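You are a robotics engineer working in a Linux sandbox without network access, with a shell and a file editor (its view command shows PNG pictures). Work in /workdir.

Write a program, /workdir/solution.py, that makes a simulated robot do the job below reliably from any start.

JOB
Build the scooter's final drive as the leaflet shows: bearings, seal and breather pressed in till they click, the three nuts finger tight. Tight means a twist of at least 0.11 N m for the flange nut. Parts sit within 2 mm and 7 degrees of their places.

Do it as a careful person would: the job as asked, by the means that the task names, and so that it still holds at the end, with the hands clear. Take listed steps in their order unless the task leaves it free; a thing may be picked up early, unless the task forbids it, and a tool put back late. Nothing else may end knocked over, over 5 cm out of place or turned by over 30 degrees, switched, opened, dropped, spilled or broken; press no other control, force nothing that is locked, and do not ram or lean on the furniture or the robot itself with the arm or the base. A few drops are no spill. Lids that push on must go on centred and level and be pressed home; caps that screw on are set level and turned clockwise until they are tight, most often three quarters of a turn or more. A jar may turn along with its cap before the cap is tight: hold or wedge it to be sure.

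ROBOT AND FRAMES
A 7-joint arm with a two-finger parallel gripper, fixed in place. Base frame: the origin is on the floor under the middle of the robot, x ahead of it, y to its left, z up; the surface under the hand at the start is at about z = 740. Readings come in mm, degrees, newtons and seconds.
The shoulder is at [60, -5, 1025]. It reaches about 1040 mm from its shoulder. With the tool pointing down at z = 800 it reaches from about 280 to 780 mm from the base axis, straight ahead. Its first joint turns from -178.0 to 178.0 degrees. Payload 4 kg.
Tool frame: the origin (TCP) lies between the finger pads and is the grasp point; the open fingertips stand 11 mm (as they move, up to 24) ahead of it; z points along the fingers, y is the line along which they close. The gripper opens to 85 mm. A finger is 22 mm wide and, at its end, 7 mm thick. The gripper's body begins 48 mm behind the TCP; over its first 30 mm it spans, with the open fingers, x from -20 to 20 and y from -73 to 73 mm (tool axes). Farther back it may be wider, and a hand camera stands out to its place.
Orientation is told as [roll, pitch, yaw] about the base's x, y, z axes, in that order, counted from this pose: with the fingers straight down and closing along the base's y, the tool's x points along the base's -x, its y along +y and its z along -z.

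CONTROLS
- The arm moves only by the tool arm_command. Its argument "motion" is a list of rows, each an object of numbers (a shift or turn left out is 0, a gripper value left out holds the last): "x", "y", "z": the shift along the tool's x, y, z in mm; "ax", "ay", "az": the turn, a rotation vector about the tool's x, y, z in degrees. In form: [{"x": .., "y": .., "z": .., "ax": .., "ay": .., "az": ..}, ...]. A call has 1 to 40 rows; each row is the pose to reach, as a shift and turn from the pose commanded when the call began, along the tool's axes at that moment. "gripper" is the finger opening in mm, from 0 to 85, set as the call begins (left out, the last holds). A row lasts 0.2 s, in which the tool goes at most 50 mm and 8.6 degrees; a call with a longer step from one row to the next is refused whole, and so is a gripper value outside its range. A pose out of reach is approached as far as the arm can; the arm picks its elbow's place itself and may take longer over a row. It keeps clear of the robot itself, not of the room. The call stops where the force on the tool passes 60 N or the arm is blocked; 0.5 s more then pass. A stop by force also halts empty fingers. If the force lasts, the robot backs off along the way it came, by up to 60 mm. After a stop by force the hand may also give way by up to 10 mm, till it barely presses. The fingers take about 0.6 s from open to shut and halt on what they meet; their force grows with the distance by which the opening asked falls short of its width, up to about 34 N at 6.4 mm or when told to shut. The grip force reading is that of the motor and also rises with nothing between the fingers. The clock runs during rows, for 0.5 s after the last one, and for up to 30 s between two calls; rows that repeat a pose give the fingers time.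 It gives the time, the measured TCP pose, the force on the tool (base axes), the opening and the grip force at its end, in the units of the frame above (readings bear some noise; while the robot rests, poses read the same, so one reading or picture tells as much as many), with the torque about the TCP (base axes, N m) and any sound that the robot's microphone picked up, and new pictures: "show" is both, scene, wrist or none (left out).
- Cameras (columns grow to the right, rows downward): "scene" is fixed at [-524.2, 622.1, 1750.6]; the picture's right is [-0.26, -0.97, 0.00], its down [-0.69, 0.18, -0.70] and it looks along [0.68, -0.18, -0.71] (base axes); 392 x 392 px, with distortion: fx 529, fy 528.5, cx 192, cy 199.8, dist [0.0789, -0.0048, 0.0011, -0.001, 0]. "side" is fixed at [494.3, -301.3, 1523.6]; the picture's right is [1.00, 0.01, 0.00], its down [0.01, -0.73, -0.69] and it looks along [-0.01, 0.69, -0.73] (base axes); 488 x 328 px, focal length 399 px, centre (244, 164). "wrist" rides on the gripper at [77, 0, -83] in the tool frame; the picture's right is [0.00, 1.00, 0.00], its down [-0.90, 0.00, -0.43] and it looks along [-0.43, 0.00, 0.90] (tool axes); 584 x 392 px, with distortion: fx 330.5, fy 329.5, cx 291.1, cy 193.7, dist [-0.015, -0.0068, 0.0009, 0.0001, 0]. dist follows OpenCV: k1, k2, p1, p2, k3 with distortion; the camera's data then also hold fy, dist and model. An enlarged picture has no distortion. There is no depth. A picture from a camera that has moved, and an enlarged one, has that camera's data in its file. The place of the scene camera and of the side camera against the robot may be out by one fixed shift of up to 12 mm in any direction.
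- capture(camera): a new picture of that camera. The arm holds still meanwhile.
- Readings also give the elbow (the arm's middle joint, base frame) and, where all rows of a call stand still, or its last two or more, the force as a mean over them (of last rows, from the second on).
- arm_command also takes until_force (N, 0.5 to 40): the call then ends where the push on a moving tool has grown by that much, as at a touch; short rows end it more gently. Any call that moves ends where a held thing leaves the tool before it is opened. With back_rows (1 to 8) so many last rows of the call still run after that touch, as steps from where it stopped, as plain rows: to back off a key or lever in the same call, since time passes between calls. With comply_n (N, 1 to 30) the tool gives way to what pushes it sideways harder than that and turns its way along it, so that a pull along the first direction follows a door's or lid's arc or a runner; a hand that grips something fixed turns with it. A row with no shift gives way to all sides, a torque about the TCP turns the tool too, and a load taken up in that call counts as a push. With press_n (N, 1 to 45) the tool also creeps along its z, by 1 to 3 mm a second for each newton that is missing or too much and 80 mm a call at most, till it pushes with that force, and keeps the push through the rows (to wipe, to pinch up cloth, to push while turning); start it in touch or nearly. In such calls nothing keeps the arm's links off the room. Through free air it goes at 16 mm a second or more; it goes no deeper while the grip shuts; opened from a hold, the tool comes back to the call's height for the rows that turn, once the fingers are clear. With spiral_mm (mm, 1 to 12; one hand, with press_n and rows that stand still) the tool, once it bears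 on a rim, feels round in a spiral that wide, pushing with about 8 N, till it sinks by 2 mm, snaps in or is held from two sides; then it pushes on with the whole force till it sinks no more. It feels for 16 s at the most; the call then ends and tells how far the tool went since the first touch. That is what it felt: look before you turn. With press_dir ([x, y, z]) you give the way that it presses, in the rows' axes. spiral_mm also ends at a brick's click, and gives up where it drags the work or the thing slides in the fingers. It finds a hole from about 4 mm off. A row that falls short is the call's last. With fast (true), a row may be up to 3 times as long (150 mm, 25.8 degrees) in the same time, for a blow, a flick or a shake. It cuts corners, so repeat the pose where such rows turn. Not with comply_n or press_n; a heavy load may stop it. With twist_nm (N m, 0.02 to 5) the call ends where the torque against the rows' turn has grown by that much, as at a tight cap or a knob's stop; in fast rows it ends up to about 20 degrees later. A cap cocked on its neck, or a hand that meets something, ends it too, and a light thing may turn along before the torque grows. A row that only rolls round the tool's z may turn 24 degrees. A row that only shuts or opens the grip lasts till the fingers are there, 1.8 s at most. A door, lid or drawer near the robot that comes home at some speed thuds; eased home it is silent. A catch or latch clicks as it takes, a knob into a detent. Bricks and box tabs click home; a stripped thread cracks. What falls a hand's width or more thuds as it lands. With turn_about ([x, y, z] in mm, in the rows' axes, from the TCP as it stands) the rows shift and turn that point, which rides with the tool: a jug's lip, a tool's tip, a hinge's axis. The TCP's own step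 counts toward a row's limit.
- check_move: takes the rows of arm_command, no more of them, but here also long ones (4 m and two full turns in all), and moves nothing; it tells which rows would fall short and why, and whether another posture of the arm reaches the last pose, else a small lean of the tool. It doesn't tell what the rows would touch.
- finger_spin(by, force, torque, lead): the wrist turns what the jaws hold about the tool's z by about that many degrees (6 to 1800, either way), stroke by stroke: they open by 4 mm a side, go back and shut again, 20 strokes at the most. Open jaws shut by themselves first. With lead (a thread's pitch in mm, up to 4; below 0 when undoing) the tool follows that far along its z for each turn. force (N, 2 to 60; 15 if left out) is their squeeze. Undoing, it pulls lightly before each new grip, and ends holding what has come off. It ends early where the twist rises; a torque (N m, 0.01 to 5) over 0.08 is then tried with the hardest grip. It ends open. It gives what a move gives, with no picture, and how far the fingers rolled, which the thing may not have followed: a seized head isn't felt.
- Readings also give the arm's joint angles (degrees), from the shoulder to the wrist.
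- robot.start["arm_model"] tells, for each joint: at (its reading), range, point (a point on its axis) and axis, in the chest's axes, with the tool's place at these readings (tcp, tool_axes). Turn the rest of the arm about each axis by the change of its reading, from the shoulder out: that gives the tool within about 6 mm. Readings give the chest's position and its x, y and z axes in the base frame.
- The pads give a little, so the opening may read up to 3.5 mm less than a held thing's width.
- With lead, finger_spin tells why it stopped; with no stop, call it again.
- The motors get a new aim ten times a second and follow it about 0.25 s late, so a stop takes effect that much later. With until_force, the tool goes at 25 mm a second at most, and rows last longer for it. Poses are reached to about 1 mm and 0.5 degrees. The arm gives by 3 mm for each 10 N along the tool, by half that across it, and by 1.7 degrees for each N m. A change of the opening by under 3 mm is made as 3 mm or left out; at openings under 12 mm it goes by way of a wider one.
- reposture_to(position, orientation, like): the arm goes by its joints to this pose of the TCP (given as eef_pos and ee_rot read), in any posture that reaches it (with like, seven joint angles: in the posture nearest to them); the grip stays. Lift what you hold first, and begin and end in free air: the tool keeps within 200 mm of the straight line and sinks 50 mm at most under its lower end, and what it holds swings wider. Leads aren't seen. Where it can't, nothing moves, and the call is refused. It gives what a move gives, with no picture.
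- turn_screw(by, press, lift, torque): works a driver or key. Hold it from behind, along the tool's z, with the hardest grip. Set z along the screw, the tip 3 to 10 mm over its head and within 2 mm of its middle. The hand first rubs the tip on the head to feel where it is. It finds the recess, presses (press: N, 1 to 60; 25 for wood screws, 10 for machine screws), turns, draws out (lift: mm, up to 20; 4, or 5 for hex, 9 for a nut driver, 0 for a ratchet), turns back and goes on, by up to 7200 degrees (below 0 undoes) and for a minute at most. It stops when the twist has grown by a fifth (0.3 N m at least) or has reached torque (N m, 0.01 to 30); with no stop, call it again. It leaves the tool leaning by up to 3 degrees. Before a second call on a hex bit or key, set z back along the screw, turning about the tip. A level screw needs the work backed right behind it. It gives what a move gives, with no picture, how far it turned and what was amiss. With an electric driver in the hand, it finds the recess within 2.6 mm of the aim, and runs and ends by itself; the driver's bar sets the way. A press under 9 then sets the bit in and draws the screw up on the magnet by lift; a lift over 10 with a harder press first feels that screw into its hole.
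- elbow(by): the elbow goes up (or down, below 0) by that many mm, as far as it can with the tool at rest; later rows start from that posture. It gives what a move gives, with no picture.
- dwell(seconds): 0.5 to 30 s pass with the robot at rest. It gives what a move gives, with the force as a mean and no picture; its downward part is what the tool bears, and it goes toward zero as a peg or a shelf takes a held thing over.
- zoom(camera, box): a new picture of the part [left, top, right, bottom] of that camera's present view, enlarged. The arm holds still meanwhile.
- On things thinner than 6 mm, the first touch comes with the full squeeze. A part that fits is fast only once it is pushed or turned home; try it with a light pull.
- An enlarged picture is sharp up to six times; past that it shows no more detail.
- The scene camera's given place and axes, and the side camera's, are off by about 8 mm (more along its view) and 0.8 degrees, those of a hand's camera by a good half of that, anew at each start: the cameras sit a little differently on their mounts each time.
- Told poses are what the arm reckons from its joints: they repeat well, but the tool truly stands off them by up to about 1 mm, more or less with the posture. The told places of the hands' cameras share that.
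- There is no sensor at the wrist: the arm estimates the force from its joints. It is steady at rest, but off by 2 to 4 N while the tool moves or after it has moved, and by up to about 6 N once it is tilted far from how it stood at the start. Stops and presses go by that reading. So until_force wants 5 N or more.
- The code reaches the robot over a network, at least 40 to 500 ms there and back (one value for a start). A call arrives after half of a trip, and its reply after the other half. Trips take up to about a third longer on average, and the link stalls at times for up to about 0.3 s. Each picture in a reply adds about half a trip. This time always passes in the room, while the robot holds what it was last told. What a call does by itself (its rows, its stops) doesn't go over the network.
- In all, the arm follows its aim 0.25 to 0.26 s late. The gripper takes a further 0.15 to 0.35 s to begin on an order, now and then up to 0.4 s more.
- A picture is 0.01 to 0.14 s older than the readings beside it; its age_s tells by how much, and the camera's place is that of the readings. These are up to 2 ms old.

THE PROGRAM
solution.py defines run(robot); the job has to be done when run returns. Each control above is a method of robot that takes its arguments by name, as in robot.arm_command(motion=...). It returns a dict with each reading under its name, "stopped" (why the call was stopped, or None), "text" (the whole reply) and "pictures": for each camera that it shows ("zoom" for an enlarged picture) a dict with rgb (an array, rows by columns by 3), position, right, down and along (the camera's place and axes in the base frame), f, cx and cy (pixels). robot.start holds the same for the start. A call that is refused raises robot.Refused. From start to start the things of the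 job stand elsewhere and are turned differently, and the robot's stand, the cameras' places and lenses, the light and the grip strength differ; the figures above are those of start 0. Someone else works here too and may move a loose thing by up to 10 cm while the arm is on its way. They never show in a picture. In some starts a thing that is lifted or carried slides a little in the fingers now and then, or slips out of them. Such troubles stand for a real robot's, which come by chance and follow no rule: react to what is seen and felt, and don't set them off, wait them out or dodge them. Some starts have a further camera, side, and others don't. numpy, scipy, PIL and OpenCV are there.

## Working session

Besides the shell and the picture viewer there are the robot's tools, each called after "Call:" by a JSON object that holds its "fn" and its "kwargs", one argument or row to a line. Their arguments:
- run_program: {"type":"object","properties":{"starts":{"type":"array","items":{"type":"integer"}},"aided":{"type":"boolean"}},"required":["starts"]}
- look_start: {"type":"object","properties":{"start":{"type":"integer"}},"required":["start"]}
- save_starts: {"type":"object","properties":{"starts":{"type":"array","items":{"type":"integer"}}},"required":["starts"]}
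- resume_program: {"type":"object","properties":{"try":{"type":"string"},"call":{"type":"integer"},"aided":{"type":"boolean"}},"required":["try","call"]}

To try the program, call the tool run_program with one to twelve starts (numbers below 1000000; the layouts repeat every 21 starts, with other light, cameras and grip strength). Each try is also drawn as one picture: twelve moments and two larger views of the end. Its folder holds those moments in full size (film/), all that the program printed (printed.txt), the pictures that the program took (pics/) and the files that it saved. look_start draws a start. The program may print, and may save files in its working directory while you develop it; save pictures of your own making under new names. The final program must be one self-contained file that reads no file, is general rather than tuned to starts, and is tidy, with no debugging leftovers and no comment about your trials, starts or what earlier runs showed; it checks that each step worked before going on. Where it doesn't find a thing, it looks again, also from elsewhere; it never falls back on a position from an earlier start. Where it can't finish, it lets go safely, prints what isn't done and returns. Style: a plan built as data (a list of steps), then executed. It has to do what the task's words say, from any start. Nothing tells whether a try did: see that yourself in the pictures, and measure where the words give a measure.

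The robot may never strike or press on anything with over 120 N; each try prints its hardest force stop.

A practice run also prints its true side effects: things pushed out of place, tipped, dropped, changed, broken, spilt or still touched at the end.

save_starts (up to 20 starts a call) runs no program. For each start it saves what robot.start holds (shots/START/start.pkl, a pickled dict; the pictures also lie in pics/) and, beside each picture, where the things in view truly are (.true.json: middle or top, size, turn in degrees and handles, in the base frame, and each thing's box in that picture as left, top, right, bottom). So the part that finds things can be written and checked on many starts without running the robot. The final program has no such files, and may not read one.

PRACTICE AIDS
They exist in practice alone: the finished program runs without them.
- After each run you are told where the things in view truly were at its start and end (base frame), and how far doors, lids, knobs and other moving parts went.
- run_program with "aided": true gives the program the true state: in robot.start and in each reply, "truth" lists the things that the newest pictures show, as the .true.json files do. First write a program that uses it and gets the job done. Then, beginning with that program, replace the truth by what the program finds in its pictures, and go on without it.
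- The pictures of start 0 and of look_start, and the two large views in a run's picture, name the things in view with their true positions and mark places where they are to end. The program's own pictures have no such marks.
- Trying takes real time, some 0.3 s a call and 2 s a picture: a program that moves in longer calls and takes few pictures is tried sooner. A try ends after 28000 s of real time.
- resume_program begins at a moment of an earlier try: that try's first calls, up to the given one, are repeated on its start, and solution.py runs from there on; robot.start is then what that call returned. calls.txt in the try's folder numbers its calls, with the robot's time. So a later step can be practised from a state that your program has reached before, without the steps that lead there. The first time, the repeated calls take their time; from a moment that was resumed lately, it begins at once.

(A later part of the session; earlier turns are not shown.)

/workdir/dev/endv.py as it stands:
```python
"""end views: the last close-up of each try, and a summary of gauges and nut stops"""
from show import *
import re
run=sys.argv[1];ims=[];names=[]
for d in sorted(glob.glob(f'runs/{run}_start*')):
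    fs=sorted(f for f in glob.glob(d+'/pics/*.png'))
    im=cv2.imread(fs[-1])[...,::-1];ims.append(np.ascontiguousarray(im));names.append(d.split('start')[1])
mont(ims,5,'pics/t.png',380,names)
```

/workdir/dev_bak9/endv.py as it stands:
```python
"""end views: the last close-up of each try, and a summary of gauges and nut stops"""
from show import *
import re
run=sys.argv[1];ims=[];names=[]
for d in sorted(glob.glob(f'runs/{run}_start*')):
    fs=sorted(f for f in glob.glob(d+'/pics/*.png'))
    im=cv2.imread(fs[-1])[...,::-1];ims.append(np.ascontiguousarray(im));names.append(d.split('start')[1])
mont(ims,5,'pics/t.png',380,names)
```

Call:
{"fn": "run_program", "kwargs": {
  "starts": [74,75,76,77,78,79,81,82,83,84]
}}

```text
start 74: the program ran to its end; ended at 1011 s after 500 calls; force stops 0; side effects: none; picture: runs/031_start74/film.png
truly, at the start (base frame, mm): gear case on its stand middle [382.0, 410.0, 783.0], turned -45.0 degrees; dark countershaft middle [501.0, 267.0, 770.0], turned -44.0 degrees; long output shaft middle [551.0, 219.0, 785.0], turned -44.0 degrees; golden input shaft middle [541.0, 173.0, 769.0], turned 135.0 degrees; large final gear middle [439.0, 185.0, 754.0], turned -44.0 degrees; smaller counter gear middle [494.0, 84.0, 752.0], turned -31.0 degrees; bronze collar middle [746.0, 332.0, 744.0], turned -85.0 degrees; countershaft washer middle [651.0, 121.0, 752.0], turned -44.0 degrees; case dowel middle [604.0, 72.0, 755.0], turned -44.0 degrees; case dowel middle [562.0, 29.0, 755.0], turned -44.0 degrees; green case gasket middle [71.0, 510.0, 752.0], turned -51.0 degrees; gear case cover middle [184.0, 604.0, 774.0], turned -51.0 degrees; ball bearing middle [525.0, 408.0, 745.0], turned 36.0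 degrees; ball bearing middle [598.0, 267.0, 749.0], turned -44.0 degrees; ball bearing middle [648.0, 218.0, 749.0], turned -44.0 degrees; flange nut middle [127.0, 733.0, 750.0], turned -51.0 degrees
truly, at the end (base frame, mm): gear case on its stand middle [382.0, 410.0, 783.0], turned -45.0 degrees; dark countershaft middle [380.0, 411.0, 783.0], turned -29.0 degrees; long output shaft middle [411.0, 380.0, 798.0], turned -29.0 degrees; golden input shaft middle [352.0, 440.0, 783.0], turned -150.0 degrees; large final gear middle [412.0, 380.0, 781.0], turned -23.0 degrees; case dowel middle [391.0, 453.0, 768.0], turned -150.0 degrees; green case gasket middle [382.0, 409.0, 769.0], turned -45.0 degrees; gear case cover middle [382.0, 410.0, 799.0], turned -45.0 degrees; ball bearing middle [411.0, 380.0, 763.0], turned 36.0 degrees; ball bearing middle [380.0, 412.0, 763.0], turned 27.0 degrees; ball bearing middle [352.0, 440.0, 763.0], turned -84.0 degrees; flange nut middle [329.0, 462.0, 817.0], turned -114.0 degrees; flange nut middle [456.0, 394.0, 817.0], turned -107.0 degrees; flange nut middle [398.0, 336.0, 817.0], turned -112.0 degrees; oil seal middle [411.0, 381.0, 816.0], turned -21.0 degrees; red breather cap middle [356.0, 436.0, 819.0], turned -65.0 degrees
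Mishap with the wide-end bearing: the bearing is no longer where it was.
Mishap with the narrow-end bearing: the fingers met something on their way down to the bearing.

start 75: the program ran to its end; ended at 1053 s after 489 calls; force stops 0; side effects: none; picture: runs/031_start75/film.png
truly, at the start (base frame, mm): gear case on its stand middle [488.0, 304.0, 783.0], turned -45.0 degrees; dark countershaft middle [605.0, 159.0, 770.0], turned -45.0 degrees; long output shaft middle [654.0, 110.0, 785.0], turned -45.0 degrees; golden input shaft middle [689.0, 180.0, 769.0], turned -162.0 degrees; large final gear middle [542.0, 78.0, 754.0], turned -45.0 degrees; smaller counter gear middle [610.0, -50.0, 752.0], turned 30.0 degrees; bronze collar middle [831.0, 158.0, 744.0], turned -163.0 degrees; countershaft washer middle [753.0, 11.0, 752.0], turned -45.0 degrees; case dowel middle [705.0, -37.0, 755.0], turned -45.0 degrees; case dowel middle [663.0, -80.0, 755.0], turned -45.0 degrees; green case gasket middle [208.0, 409.0, 752.0], turned -33.0 degrees; gear case cover middle [288.0, 532.0, 774.0], turned -33.0 degrees; ball bearing middle [640.0, 305.0, 745.0], turned 117.0 degrees; ball bearing middle [761.0, 116.0, 749.0], turned 171.0 degrees; ball bearing middle [664.0, 19.0, 749.0], turned 3.0 degrees; flange nut middle [196.0, 639.0, 750.0], turned -33.0 degrees
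truly, at the end (base frame, mm): gear case on its stand middle [488.0, 304.0, 783.0], turned -45.0 degrees; dark countershaft middle [487.0, 306.0, 783.0], turned -29.0 degrees; long output shaft middle [518.0, 274.0, 798.0], turned -30.0 degrees; golden input shaft middle [458.0, 334.0, 783.0], turned -180.0 degrees; large final gear middle [517.0, 275.0, 781.0], turned -34.0 degrees; smaller counter gear middle [486.0, 305.0, 790.0], turned 32.0 degrees; bronze collar middle [518.0, 274.0, 795.0], turned -147.0 degrees; countershaft washer middle [487.0, 305.0, 799.0], turned -43.0 degrees; case dowel middle [497.0, 347.0, 768.0], turned -150.0 degrees; green case gasket middle [488.0, 303.0, 769.0], turned -45.0 degrees; gear case cover middle [489.0, 303.0, 799.0], turned -45.0 degrees; ball bearing middle [518.0, 274.0, 763.0], turned 171.0 degrees; ball bearing middle [486.0, 305.0, 763.0], turned 117.0 degrees; ball bearing middle [458.0, 334.0, 763.0], turned -17.0 degrees; flange nut middle [436.0, 356.0, 817.0], turned -68.0 degrees; flange nut middle [562.0, 288.0, 817.0], turned -81.0 degrees
Mishap with the wide-end bearing: the bearing is no longer where it was.

start 76: the program ran to its end; ended at 1172 s after 480 calls; force stops 0; side effects: none; picture: runs/031_start76/film.png
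truly, at the start (base frame, mm): gear case on its stand middle [461.0, 414.0, 783.0], turned -54.0 degrees; dark countershaft middle [563.0, 256.0, 770.0], turned -44.0 degrees; long output shaft middle [614.0, 207.0, 785.0], turned -44.0 degrees; golden input shaft middle [664.0, 158.0, 770.0], turned -44.0 degrees; large final gear middle [502.0, 173.0, 754.0], turned -44.0 degrees; smaller counter gear middle [564.0, 41.0, 752.0], turned -2.0 degrees; bronze collar middle [833.0, 305.0, 744.0], turned 41.0 degrees; countershaft washer middle [714.0, 110.0, 752.0], turned -44.0 degrees; case dowel middle [667.0, 61.0, 755.0], turned -44.0 degrees; case dowel middle [626.0, 18.0, 755.0], turned -44.0 degrees; green case gasket middle [144.0, 532.0, 752.0], turned -43.0 degrees; gear case cover middle [244.0, 640.0, 774.0], turned -43.0 degrees; ball bearing middle [611.0, 332.0, 749.0], turned 6.0 degrees; ball bearing middle [661.0, 256.0, 749.0], turned -44.0 degrees; ball bearing middle [711.0, 207.0, 749.0], turned -44.0 degrees; flange nut middle [170.0, 761.0, 750.0], turned -43.0 degrees
truly, at the end (base frame, mm): gear case on its stand middle [461.0, 414.0, 783.0], turned -54.0 degrees; dark countershaft middle [460.0, 415.0, 783.0], turned -23.0 degrees; long output shaft middle [486.0, 380.0, 798.0], turned -23.0 degrees; golden input shaft middle [437.0, 448.0, 783.0], turned 22.0 degrees; large final gear middle [487.0, 380.0, 781.0], turned -26.0 degrees; smaller counter gear middle [461.0, 415.0, 790.0], turned 87.0 degrees; bronze collar middle [487.0, 380.0, 795.0], turned 64.0 degrees; countershaft washer middle [461.0, 415.0, 799.0], turned 22.0 degrees; case dowel middle [477.0, 455.0, 768.0], turned -143.0 degrees; green case gasket middle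 [461.0, 413.0, 769.0], turned -54.0 degrees; gear case cover middle [462.0, 413.0, 799.0], turned -54.0 degrees; ball bearing middle [437.0, 448.0, 763.0], turned 72.0 degrees; ball bearing middle [460.0, 416.0, 763.0], turned 23.0 degrees; ball bearing middle [486.0, 380.0, 763.0], turned -11.0 degrees; flange nut middle [418.0, 474.0, 817.0], turned -122.0 degrees; flange nut middle [532.0, 386.0, 817.0], turned -120.0 degrees

start 77: the program ran to its end; ended at 1034 s after 479 calls; force stops 0; side effects: none; picture: runs/031_start77/film.png
truly, at the start (base frame, mm): gear case on its stand middle [399.0, 444.0, 783.0], turned -41.0 degrees; dark countershaft middle [499.0, 265.0, 770.0], turned -45.0 degrees; long output shaft middle [548.0, 216.0, 785.0], turned -45.0 degrees; golden input shaft middle [598.0, 166.0, 770.0], turned -45.0 degrees; large final gear middle [436.0, 184.0, 754.0], turned -45.0 degrees; smaller counter gear middle [517.0, 144.0, 752.0], turned 55.0 degrees; bronze collar middle [573.0, 379.0, 744.0], turned -5.0 degrees; countershaft washer middle [647.0, 117.0, 752.0], turned -45.0 degrees; case dowel middle [599.0, 69.0, 755.0], turned -45.0 degrees; case dowel middle [556.0, 26.0, 755.0], turned -45.0 degrees; green case gasket middle [72.0, 514.0, 752.0], turned -40.0 degrees; gear case cover middle [168.0, 626.0, 774.0], turned -40.0 degrees; ball bearing middle [698.0, 281.0, 745.0], turned -125.0 degrees; ball bearing middle [596.0, 264.0, 749.0], turned -45.0 degrees; ball bearing middle [665.0, 214.0, 749.0], turned -140.0 degrees; flange nut middle [89.0, 743.0, 750.0], turned -40.0 degrees
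truly, at the end (base frame, mm): gear case on its stand middle [399.0, 444.0, 783.0], turned -41.0 degrees; dark countershaft middle [398.0, 445.0, 783.0], turned -27.0 degrees; long output shaft middle [431.0, 416.0, 798.0], turned -26.0 degrees; golden input shaft middle [368.0, 472.0, 783.0], turned 33.0 degrees; large final gear middle [431.0, 417.0, 781.0], turned -30.0 degrees; smaller counter gear middle [398.0, 445.0, 790.0], turned 139.0 degrees; bronze collar middle [431.0, 416.0, 795.0], turned -1.0 degrees; case dowel middle [405.0, 488.0, 768.0], turned -132.0 degrees; green case gasket middle [400.0, 443.0, 769.0], turned -41.0 degrees; gear case cover middle [399.0, 444.0, 799.0], turned -41.0 degrees; ball bearing middle [430.0, 416.0, 763.0], turned -108.0 degrees; ball bearing middle [367.0, 472.0, 763.0], turned 33.0 degrees; ball bearing middle [397.0, 445.0, 763.0], turned -170.0 degrees; flange nut middle [343.0, 493.0, 817.0], turned -105.0 degrees; flange nut middle [474.0, 432.0, 817.0], turned -107.0 degrees; flange nut middle [420.0, 371.0, 817.0], turned -130.0 degrees

start 78: the program ran to its end; ended at 1407 s after 592 calls; force stops 0; side effects: none; picture: runs/031_start78/film.png
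truly, at the start (base frame, mm): gear case on its stand middle [448.0, 471.0, 783.0], turned -33.0 degrees; dark countershaft middle [534.0, 301.0, 770.0], turned -45.0 degrees; long output shaft middle [583.0, 251.0, 785.0], turned -45.0 degrees; golden input shaft middle [470.0, 111.0, 769.0], turned 34.0 degrees; large final gear middle [471.0, 219.0, 754.0], turned -45.0 degrees; smaller counter gear middle [556.0, 116.0, 752.0], turned 46.0 degrees; bronze collar middle [768.0, 363.0, 744.0], turned 79.0 degrees; countershaft washer middle [682.0, 152.0, 752.0], turned -45.0 degrees; case dowel middle [634.0, 104.0, 755.0], turned -45.0 degrees; case dowel middle [592.0, 62.0, 755.0], turned -45.0 degrees; green case gasket middle [105.0, 552.0, 752.0], turned -50.0 degrees; gear case cover middle [217.0, 647.0, 774.0], turned -50.0 degrees; ball bearing middle [669.0, 354.0, 745.0], turned 59.0 degrees; ball bearing middle [613.0, 295.0, 749.0], turned 125.0 degrees; ball bearing middle [680.0, 234.0, 749.0], turned 50.0 degrees; flange nut middle [158.0, 775.0, 750.0], turned -50.0 degrees
truly, at the end (base frame, mm): gear case on its stand middle [448.0, 471.0, 783.0], turned -33.0 degrees; dark countershaft middle [446.0, 472.0, 783.0], turned -1.0 degrees; long output shaft middle [483.0, 448.0, 798.0], turned -32.0 degrees; golden input shaft middle [413.0, 494.0, 783.0], turned 29.0 degrees; large final gear middle [483.0, 448.0, 781.0], turned -27.0 degrees; smaller counter gear middle [446.0, 472.0, 790.0], turned 127.0 degrees; green case gasket middle [448.0, 470.0, 769.0], turned -33.0 degrees; gear case cover middle [448.0, 470.0, 799.0], turned -33.0 degrees; ball bearing middle [483.0, 448.0, 763.0], turned 74.0 degrees; ball bearing middle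 [412.0, 494.0, 763.0], turned 141.0 degrees; ball bearing middle [446.0, 472.0, 763.0], turned 35.0 degrees; flange nut middle [385.0, 511.0, 817.0], turned -142.0 degrees; flange nut middle [524.0, 471.0, 817.0], turned -157.0 degrees; flange nut middle [480.0, 402.0, 817.0], turned -149.0 degrees; oil seal middle [483.0, 448.0, 816.0], turned -99.0 degrees; red breather cap middle [417.0, 490.0, 819.0], turned -128.0 degrees
Mishap with the narrow-end bearing: the bearing is no longer where it was.
Mishap with the countershaft: the part slipped out of the fingers.
Mishap with the small gear: the part slipped out of the fingers.

start 79: the program ran to its end; ended at 1073 s after 490 calls; force stops 0; side effects: none; picture: runs/031_start79/film.png
truly, at the start (base frame, mm): gear case on its stand middle [464.0, 427.0, 783.0], turned -48.0 degrees; dark countershaft middle [569.0, 265.0, 770.0], turned -45.0 degrees; long output shaft middle [619.0, 216.0, 785.0], turned -45.0 degrees; golden input shaft middle [579.0, 23.0, 769.0], turned -122.0 degrees; large final gear middle [506.0, 184.0, 754.0], turned -45.0 degrees; smaller counter gear middle [622.0, 96.0, 752.0], turned 43.0 degrees; bronze collar middle [750.0, 301.0, 744.0], turned 81.0 degrees; countershaft washer middle [718.0, 117.0, 752.0], turned -45.0 degrees; case dowel middle [670.0, 69.0, 755.0], turned -45.0 degrees; case dowel middle [627.0, 26.0, 755.0], turned -45.0 degrees; green case gasket middle [153.0, 528.0, 752.0], turned -41.0 degrees; gear case cover middle [248.0, 639.0, 774.0], turned -41.0 degrees; ball bearing middle [617.0, 313.0, 749.0], turned -45.0 degrees; ball bearing middle [532.0, 78.0, 749.0], turned -112.0 degrees; ball bearing middle [716.0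, 214.0, 749.0], turned -45.0 degrees; flange nut middle [170.0, 757.0, 750.0], turned -41.0 degrees
truly, at the end (base frame, mm): gear case on its stand middle [464.0, 427.0, 783.0], turned -48.0 degrees; dark countershaft middle [463.0, 429.0, 783.0], turned -35.0 degrees; long output shaft middle [492.0, 395.0, 798.0], turned -18.0 degrees; golden input shaft middle [436.0, 458.0, 783.0], turned -33.0 degrees; large final gear middle [492.0, 396.0, 781.0], turned -14.0 degrees; smaller counter gear middle [463.0, 429.0, 790.0], turned 132.0 degrees; bronze collar middle [492.0, 395.0, 795.0], turned 93.0 degrees; countershaft washer middle [463.0, 428.0, 799.0], turned 29.0 degrees; case dowel middle [475.0, 469.0, 768.0], turned -138.0 degrees; green case gasket middle [464.0, 426.0, 769.0], turned -48.0 degrees; gear case cover middle [464.0, 426.0, 799.0], turned -48.0 degrees; ball bearing middle [463.0, 428.0, 763.0], turned 17.0 degrees; ball bearing middle [436.0, 458.0, 763.0], turned -29.0 degrees; ball bearing middle [492.0, 395.0, 763.0], turned -29.0 degrees; flange nut middle [415.0, 482.0, 817.0], turned -114.0 degrees; flange nut middle [537.0, 406.0, 817.0], turned -116.0 degrees

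start 81: the program ran to its end; ended at 1105 s after 497 calls; force stops 0; side effects: none; picture: runs/031_start81/film.png
truly, at the start (base frame, mm): gear case on its stand middle [549.0, 367.0, 783.0], turned -31.0 degrees; dark countershaft middle [640.0, 194.0, 770.0], turned -45.0 degrees; long output shaft middle [689.0, 145.0, 785.0], turned -45.0 degrees; golden input shaft middle [722.0, 64.0, 769.0], turned -139.0 degrees; large final gear middle [577.0, 113.0, 754.0], turned -45.0 degrees; smaller counter gear middle [629.0, 4.0, 752.0], turned -91.0 degrees; bronze collar middle [830.0, 74.0, 748.0], turned -87.0 degrees; countershaft washer middle [788.0, 46.0, 752.0], turned -45.0 degrees; green case gasket middle [194.0, 444.0, 752.0], turned -49.0 degrees; gear case cover middle [334.0, 703.0, 770.0], turned 128.0 degrees; ball bearing middle [744.0, 274.0, 745.0], turned 49.0 degrees; ball bearing middle [738.0, 193.0, 749.0], turned -45.0 degrees; ball bearing middle [787.0, 144.0, 749.0], turned -45.0 degrees; flange nut middle [244.0, 668.0, 750.0], turned -49.0 degrees; flange nut middle [202.0, 632.0, 750.0], turned -49.0 degrees; flange nut middle [161.0, 596.0, 750.0], turned -49.0 degrees
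truly, at the end (base frame, mm): gear case on its stand middle [549.0, 367.0, 783.0], turned -31.0 degrees; dark countershaft middle [547.0, 368.0, 783.0], turned -31.0 degrees; long output shaft middle [585.0, 346.0, 798.0], turned -30.0 degrees; golden input shaft middle [513.0, 388.0, 783.0], turned -136.0 degrees; large final gear middle [585.0, 346.0, 781.0], turned -25.0 degrees; smaller counter gear middle [547.0, 367.0, 790.0], turned -82.0 degrees; green case gasket middle [550.0, 365.0, 769.0], turned -31.0 degrees; gear case cover middle [550.0, 366.0, 799.0], turned -31.0 degrees; ball bearing middle [547.0, 368.0, 763.0], turned 3.0 degrees; ball bearing middle [513.0, 388.0, 763.0], turned -63.0 degrees; ball bearing middle [585.0, 345.0, 763.0], turned -8.0 degrees; flange nut middle [485.0, 404.0, 817.0], turned -147.0 degrees; flange nut middle [583.0, 299.0, 817.0], turned -143.0 degrees; flange nut middle [625.0, 369.0, 817.0], turned -144.0 degrees; oil seal middle [586.0, 345.0, 816.0], turned -127.0 degrees; red breather cap middle [518.0, 385.0, 819.0], turned -34.0 degrees
Mishap with the second nut: the nut is no longer where it was.

start 82: the program ran to its end; ended at 1029 s after 490 calls; force stops 0; side effects: none; picture: runs/031_start82/film.png
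truly, at the start (base frame, mm): gear case on its stand middle [373.0, 425.0, 783.0], turned 31.0 degrees; dark countershaft middle [479.0, 256.0, 770.0], turned -42.0 degrees; long output shaft middle [531.0, 209.0, 785.0], turned -42.0 degrees; golden input shaft middle [582.0, 162.0, 770.0], turned -42.0 degrees; large final gear middle [420.0, 172.0, 754.0], turned -42.0 degrees; smaller counter gear middle [497.0, 102.0, 752.0], turned -42.0 degrees; bronze collar middle [741.0, 294.0, 744.0], turned 5.0 degrees; countershaft washer middle [634.0, 114.0, 752.0], turned -42.0 degrees; case dowel middle [588.0, 64.0, 755.0], turned -42.0 degrees; case dowel middle [548.0, 20.0, 755.0], turned -42.0 degrees; green case gasket middle [72.0, 499.0, 752.0], turned -41.0 degrees; gear case cover middle [200.0, 586.0, 774.0], turned 139.0 degrees; ball bearing middle [524.0, 306.0, 749.0], turned -42.0 degrees; ball bearing middle [576.0, 259.0, 749.0], turned -42.0 degrees; ball bearing middle [628.0, 212.0, 749.0], turned -42.0 degrees; flange nut middle [89.0, 728.0, 750.0], turned -41.0 degrees
truly, at the end (base frame, mm): gear case on its stand middle [374.0, 425.0, 783.0], turned 31.0 degrees; dark countershaft middle [372.0, 424.0, 783.0], turned -15.0 degrees; long output shaft middle [410.0, 447.0, 798.0], turned -26.0 degrees; golden input shaft middle [338.0, 404.0, 783.0], turned 2.0 degrees; large final gear middle [410.0, 447.0, 781.0], turned 20.0 degrees; smaller counter gear middle [372.0, 424.0, 790.0], turned -2.0 degrees; green case gasket middle [375.0, 425.0, 769.0], turned 30.0 degrees; gear case cover middle [375.0, 426.0, 799.0], turned 31.0 degrees; ball bearing middle [337.0, 404.0, 763.0], turned -16.0 degrees; ball bearing middle [372.0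, 424.0, 763.0], turned -18.0 degrees; ball bearing middle [410.0, 447.0, 763.0], turned 42.0 degrees; flange nut middle [310.0, 387.0, 817.0], turned -98.0 degrees; flange nut middle [450.0, 423.0, 817.0], turned -127.0 degrees; flange nut middle [408.0, 493.0, 817.0], turned -94.0 degrees; oil seal middle [410.0, 447.0, 816.0], turned -84.0 degrees; red breather cap middle [343.0, 407.0, 819.0], turned -69.0 degrees
Mishap with the second nut: the nut is no longer where it was.

start 83: the program ran to its end; ended at 1030 s after 484 calls; force stops 0; side effects: none; picture: runs/031_start83/film.png
truly, at the start (base frame, mm): gear case on its stand middle [504.0, 449.0, 783.0], turned -52.0 degrees; dark countershaft middle [605.0, 301.0, 770.0], turned -45.0 degrees; long output shaft middle [654.0, 251.0, 785.0], turned -45.0 degrees; golden input shaft middle [711.0, 223.0, 769.0], turned -138.0 degrees; large final gear middle [542.0, 219.0, 754.0], turned -45.0 degrees; smaller counter gear middle [652.0, 153.0, 752.0], turned -14.0 degrees; bronze collar middle [754.0, 325.0, 744.0], turned 43.0 degrees; countershaft washer middle [753.0, 152.0, 752.0], turned -45.0 degrees; case dowel middle [705.0, 104.0, 755.0], turned -45.0 degrees; case dowel middle [663.0, 62.0, 755.0], turned -45.0 degrees; green case gasket middle [186.0, 542.0, 752.0], turned -41.0 degrees; gear case cover middle [283.0, 652.0, 774.0], turned -41.0 degrees; ball bearing middle [652.0, 359.0, 749.0], turned 132.0 degrees; ball bearing middle [702.0, 299.0, 749.0], turned -45.0 degrees; ball bearing middle [752.0, 250.0, 749.0], turned -45.0 degrees; flange nut middle [207.0, 771.0, 750.0], turned -41.0 degrees
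truly, at the end (base frame, mm): gear case on its stand middle [504.0, 449.0, 783.0], turned -52.0 degrees; dark countershaft middle [503.0, 450.0, 783.0], turned -23.0 degrees; long output shaft middle [530.0, 415.0, 798.0], turned -36.0 degrees; golden input shaft middle [479.0, 482.0, 783.0], turned -68.0 degrees; large final gear middle [530.0, 415.0, 781.0], turned -36.0 degrees; smaller counter gear middle [504.0, 450.0, 790.0], turned 63.0 degrees; case dowel middle [519.0, 490.0, 768.0], turned -157.0 degrees; green case gasket middle [505.0, 448.0, 769.0], turned -53.0 degrees; gear case cover middle [505.0, 448.0, 799.0], turned -52.0 degrees; ball bearing middle [479.0, 482.0, 763.0], turned -168.0 degrees; ball bearing middle [503.0, 450.0, 763.0], turned 60.0 degrees; ball bearing middle [530.0, 415.0, 763.0], turned -25.0 degrees; flange nut middle [459.0, 507.0, 817.0], turned -121.0 degrees; flange nut middle [576.0, 423.0, 817.0], turned -120.0 degrees; flange nut middle [511.0, 373.0, 817.0], turned -168.0 degrees; oil seal middle [530.0, 415.0, 816.0], turned -35.0 degrees

start 84: the program ran to its end; ended at 609 s after 376 calls; force stops 0; side effects: none; picture: runs/031_start84/film.png
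truly, at the start (base frame, mm): gear case on its stand middle [498.0, 455.0, 783.0], turned -42.0 degrees; dark countershaft middle [605.0, 301.0, 770.0], turned -45.0 degrees; long output shaft middle [654.0, 251.0, 785.0], turned -45.0 degrees; golden input shaft middle [668.0, 210.0, 769.0], turned -150.0 degrees; large final gear middle [542.0, 219.0, 754.0], turned -45.0 degrees; smaller counter gear middle [587.0, 100.0, 752.0], turned 132.0 degrees; bronze collar middle [801.0, 238.0, 748.0], turned -134.0 degrees; countershaft washer middle [753.0, 152.0, 752.0], turned -45.0 degrees; case dowel middle [705.0, 104.0, 755.0], turned -45.0 degrees; case dowel middle [663.0, 62.0, 755.0], turned -45.0 degrees; green case gasket middle [177.0, 551.0, 752.0], turned -52.0 degrees; gear case cover middle [293.0, 641.0, 774.0], turned -52.0 degrees; ball bearing middle [653.0, 349.0, 749.0], turned -45.0 degrees; ball bearing middle [681.0, 301.0, 749.0], turned 168.0 degrees; ball bearing middle [752.0, 250.0, 749.0], turned -45.0 degrees; flange nut middle [239.0, 772.0, 750.0], turned -52.0 degrees
truly, at the end (base frame, mm): gear case on its stand middle [498.0, 455.0, 783.0], turned -42.0 degrees; dark countershaft middle [497.0, 456.0, 783.0], turned -27.0 degrees; long output shaft middle [529.0, 427.0, 798.0], turned -28.0 degrees; golden input shaft middle [467.0, 484.0, 783.0], turned -72.0 degrees; large final gear middle [529.0, 427.0, 781.0], turned -42.0 degrees; smaller counter gear middle [496.0, 457.0, 790.0], turned 118.0 degrees; bronze collar middle [529.0, 426.0, 795.0], turned -98.0 degrees; countershaft washer middle [616.0, 110.0, 745.0], turned -39.0 degrees; case dowel middle [705.0, 104.0, 755.0], turned -45.0 degrees; case dowel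 middle [663.0, 61.0, 755.0], turned -45.0 degrees; green case gasket middle [177.0, 551.0, 752.0], turned -52.0 degrees; gear case cover middle [293.0, 641.0, 774.0], turned -52.0 degrees; ball bearing middle [467.0, 483.0, 763.0], turned 29.0 degrees; ball bearing middle [497.0, 457.0, 763.0], turned -119.0 degrees; ball bearing middle [529.0, 427.0, 763.0], turned -3.0 degrees; flange nut middle [239.0, 772.0, 750.0], turned -52.0 degrees
Mishap with the small gear: the part slipped out of the fingers.
Mishap with the washer: the part slipped out of the fingers.
Mishap with the washer: the fingers missed the washer.
Mishap with the washer: the fingers missed the washer.
Mishap with the washer: the fingers missed the washer.
Mishap with the washer: the fingers missed the washer.
Mishap with the washer: the fingers missed the washer.
Mishap with the washer: the fingers missed the washer.
Mishap with the washer: the fingers missed the washer.
Mishap with the washer: the fingers missed the washer.
Mishap with the washer: the fingers missed the washer.
Mishap with the washer: the fingers missed the washer.
Mishap with the washer: the part slipped out of the fingers.
Stopped because the part slipped out of the fingers. Not done: washer, first dowel, second dowel, gasket, cover, first nut, second nut, third nut, seal, breather.
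```

```bash
cd /workdir && md5sum solution.py dev/lib.py dev_bak9/lib.py && ls runs | tail -12 && python3 dev/endv.py 031 && ls -la pics/t.png
```

```text
08c898f84c08d43e023435679c09296a  solution.py
08c898f84c08d43e023435679c09296a  dev/lib.py
08c898f84c08d43e023435679c09296a  dev_bak9/lib.py
030_start73
030_start80
031_start74
031_start75
031_start76
031_start77
031_start78
031_start79
031_start81
031_start82
031_start83
031_start84
-rw-r--r-- 1 agent agent 1274135 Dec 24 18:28 pics/t.png
```

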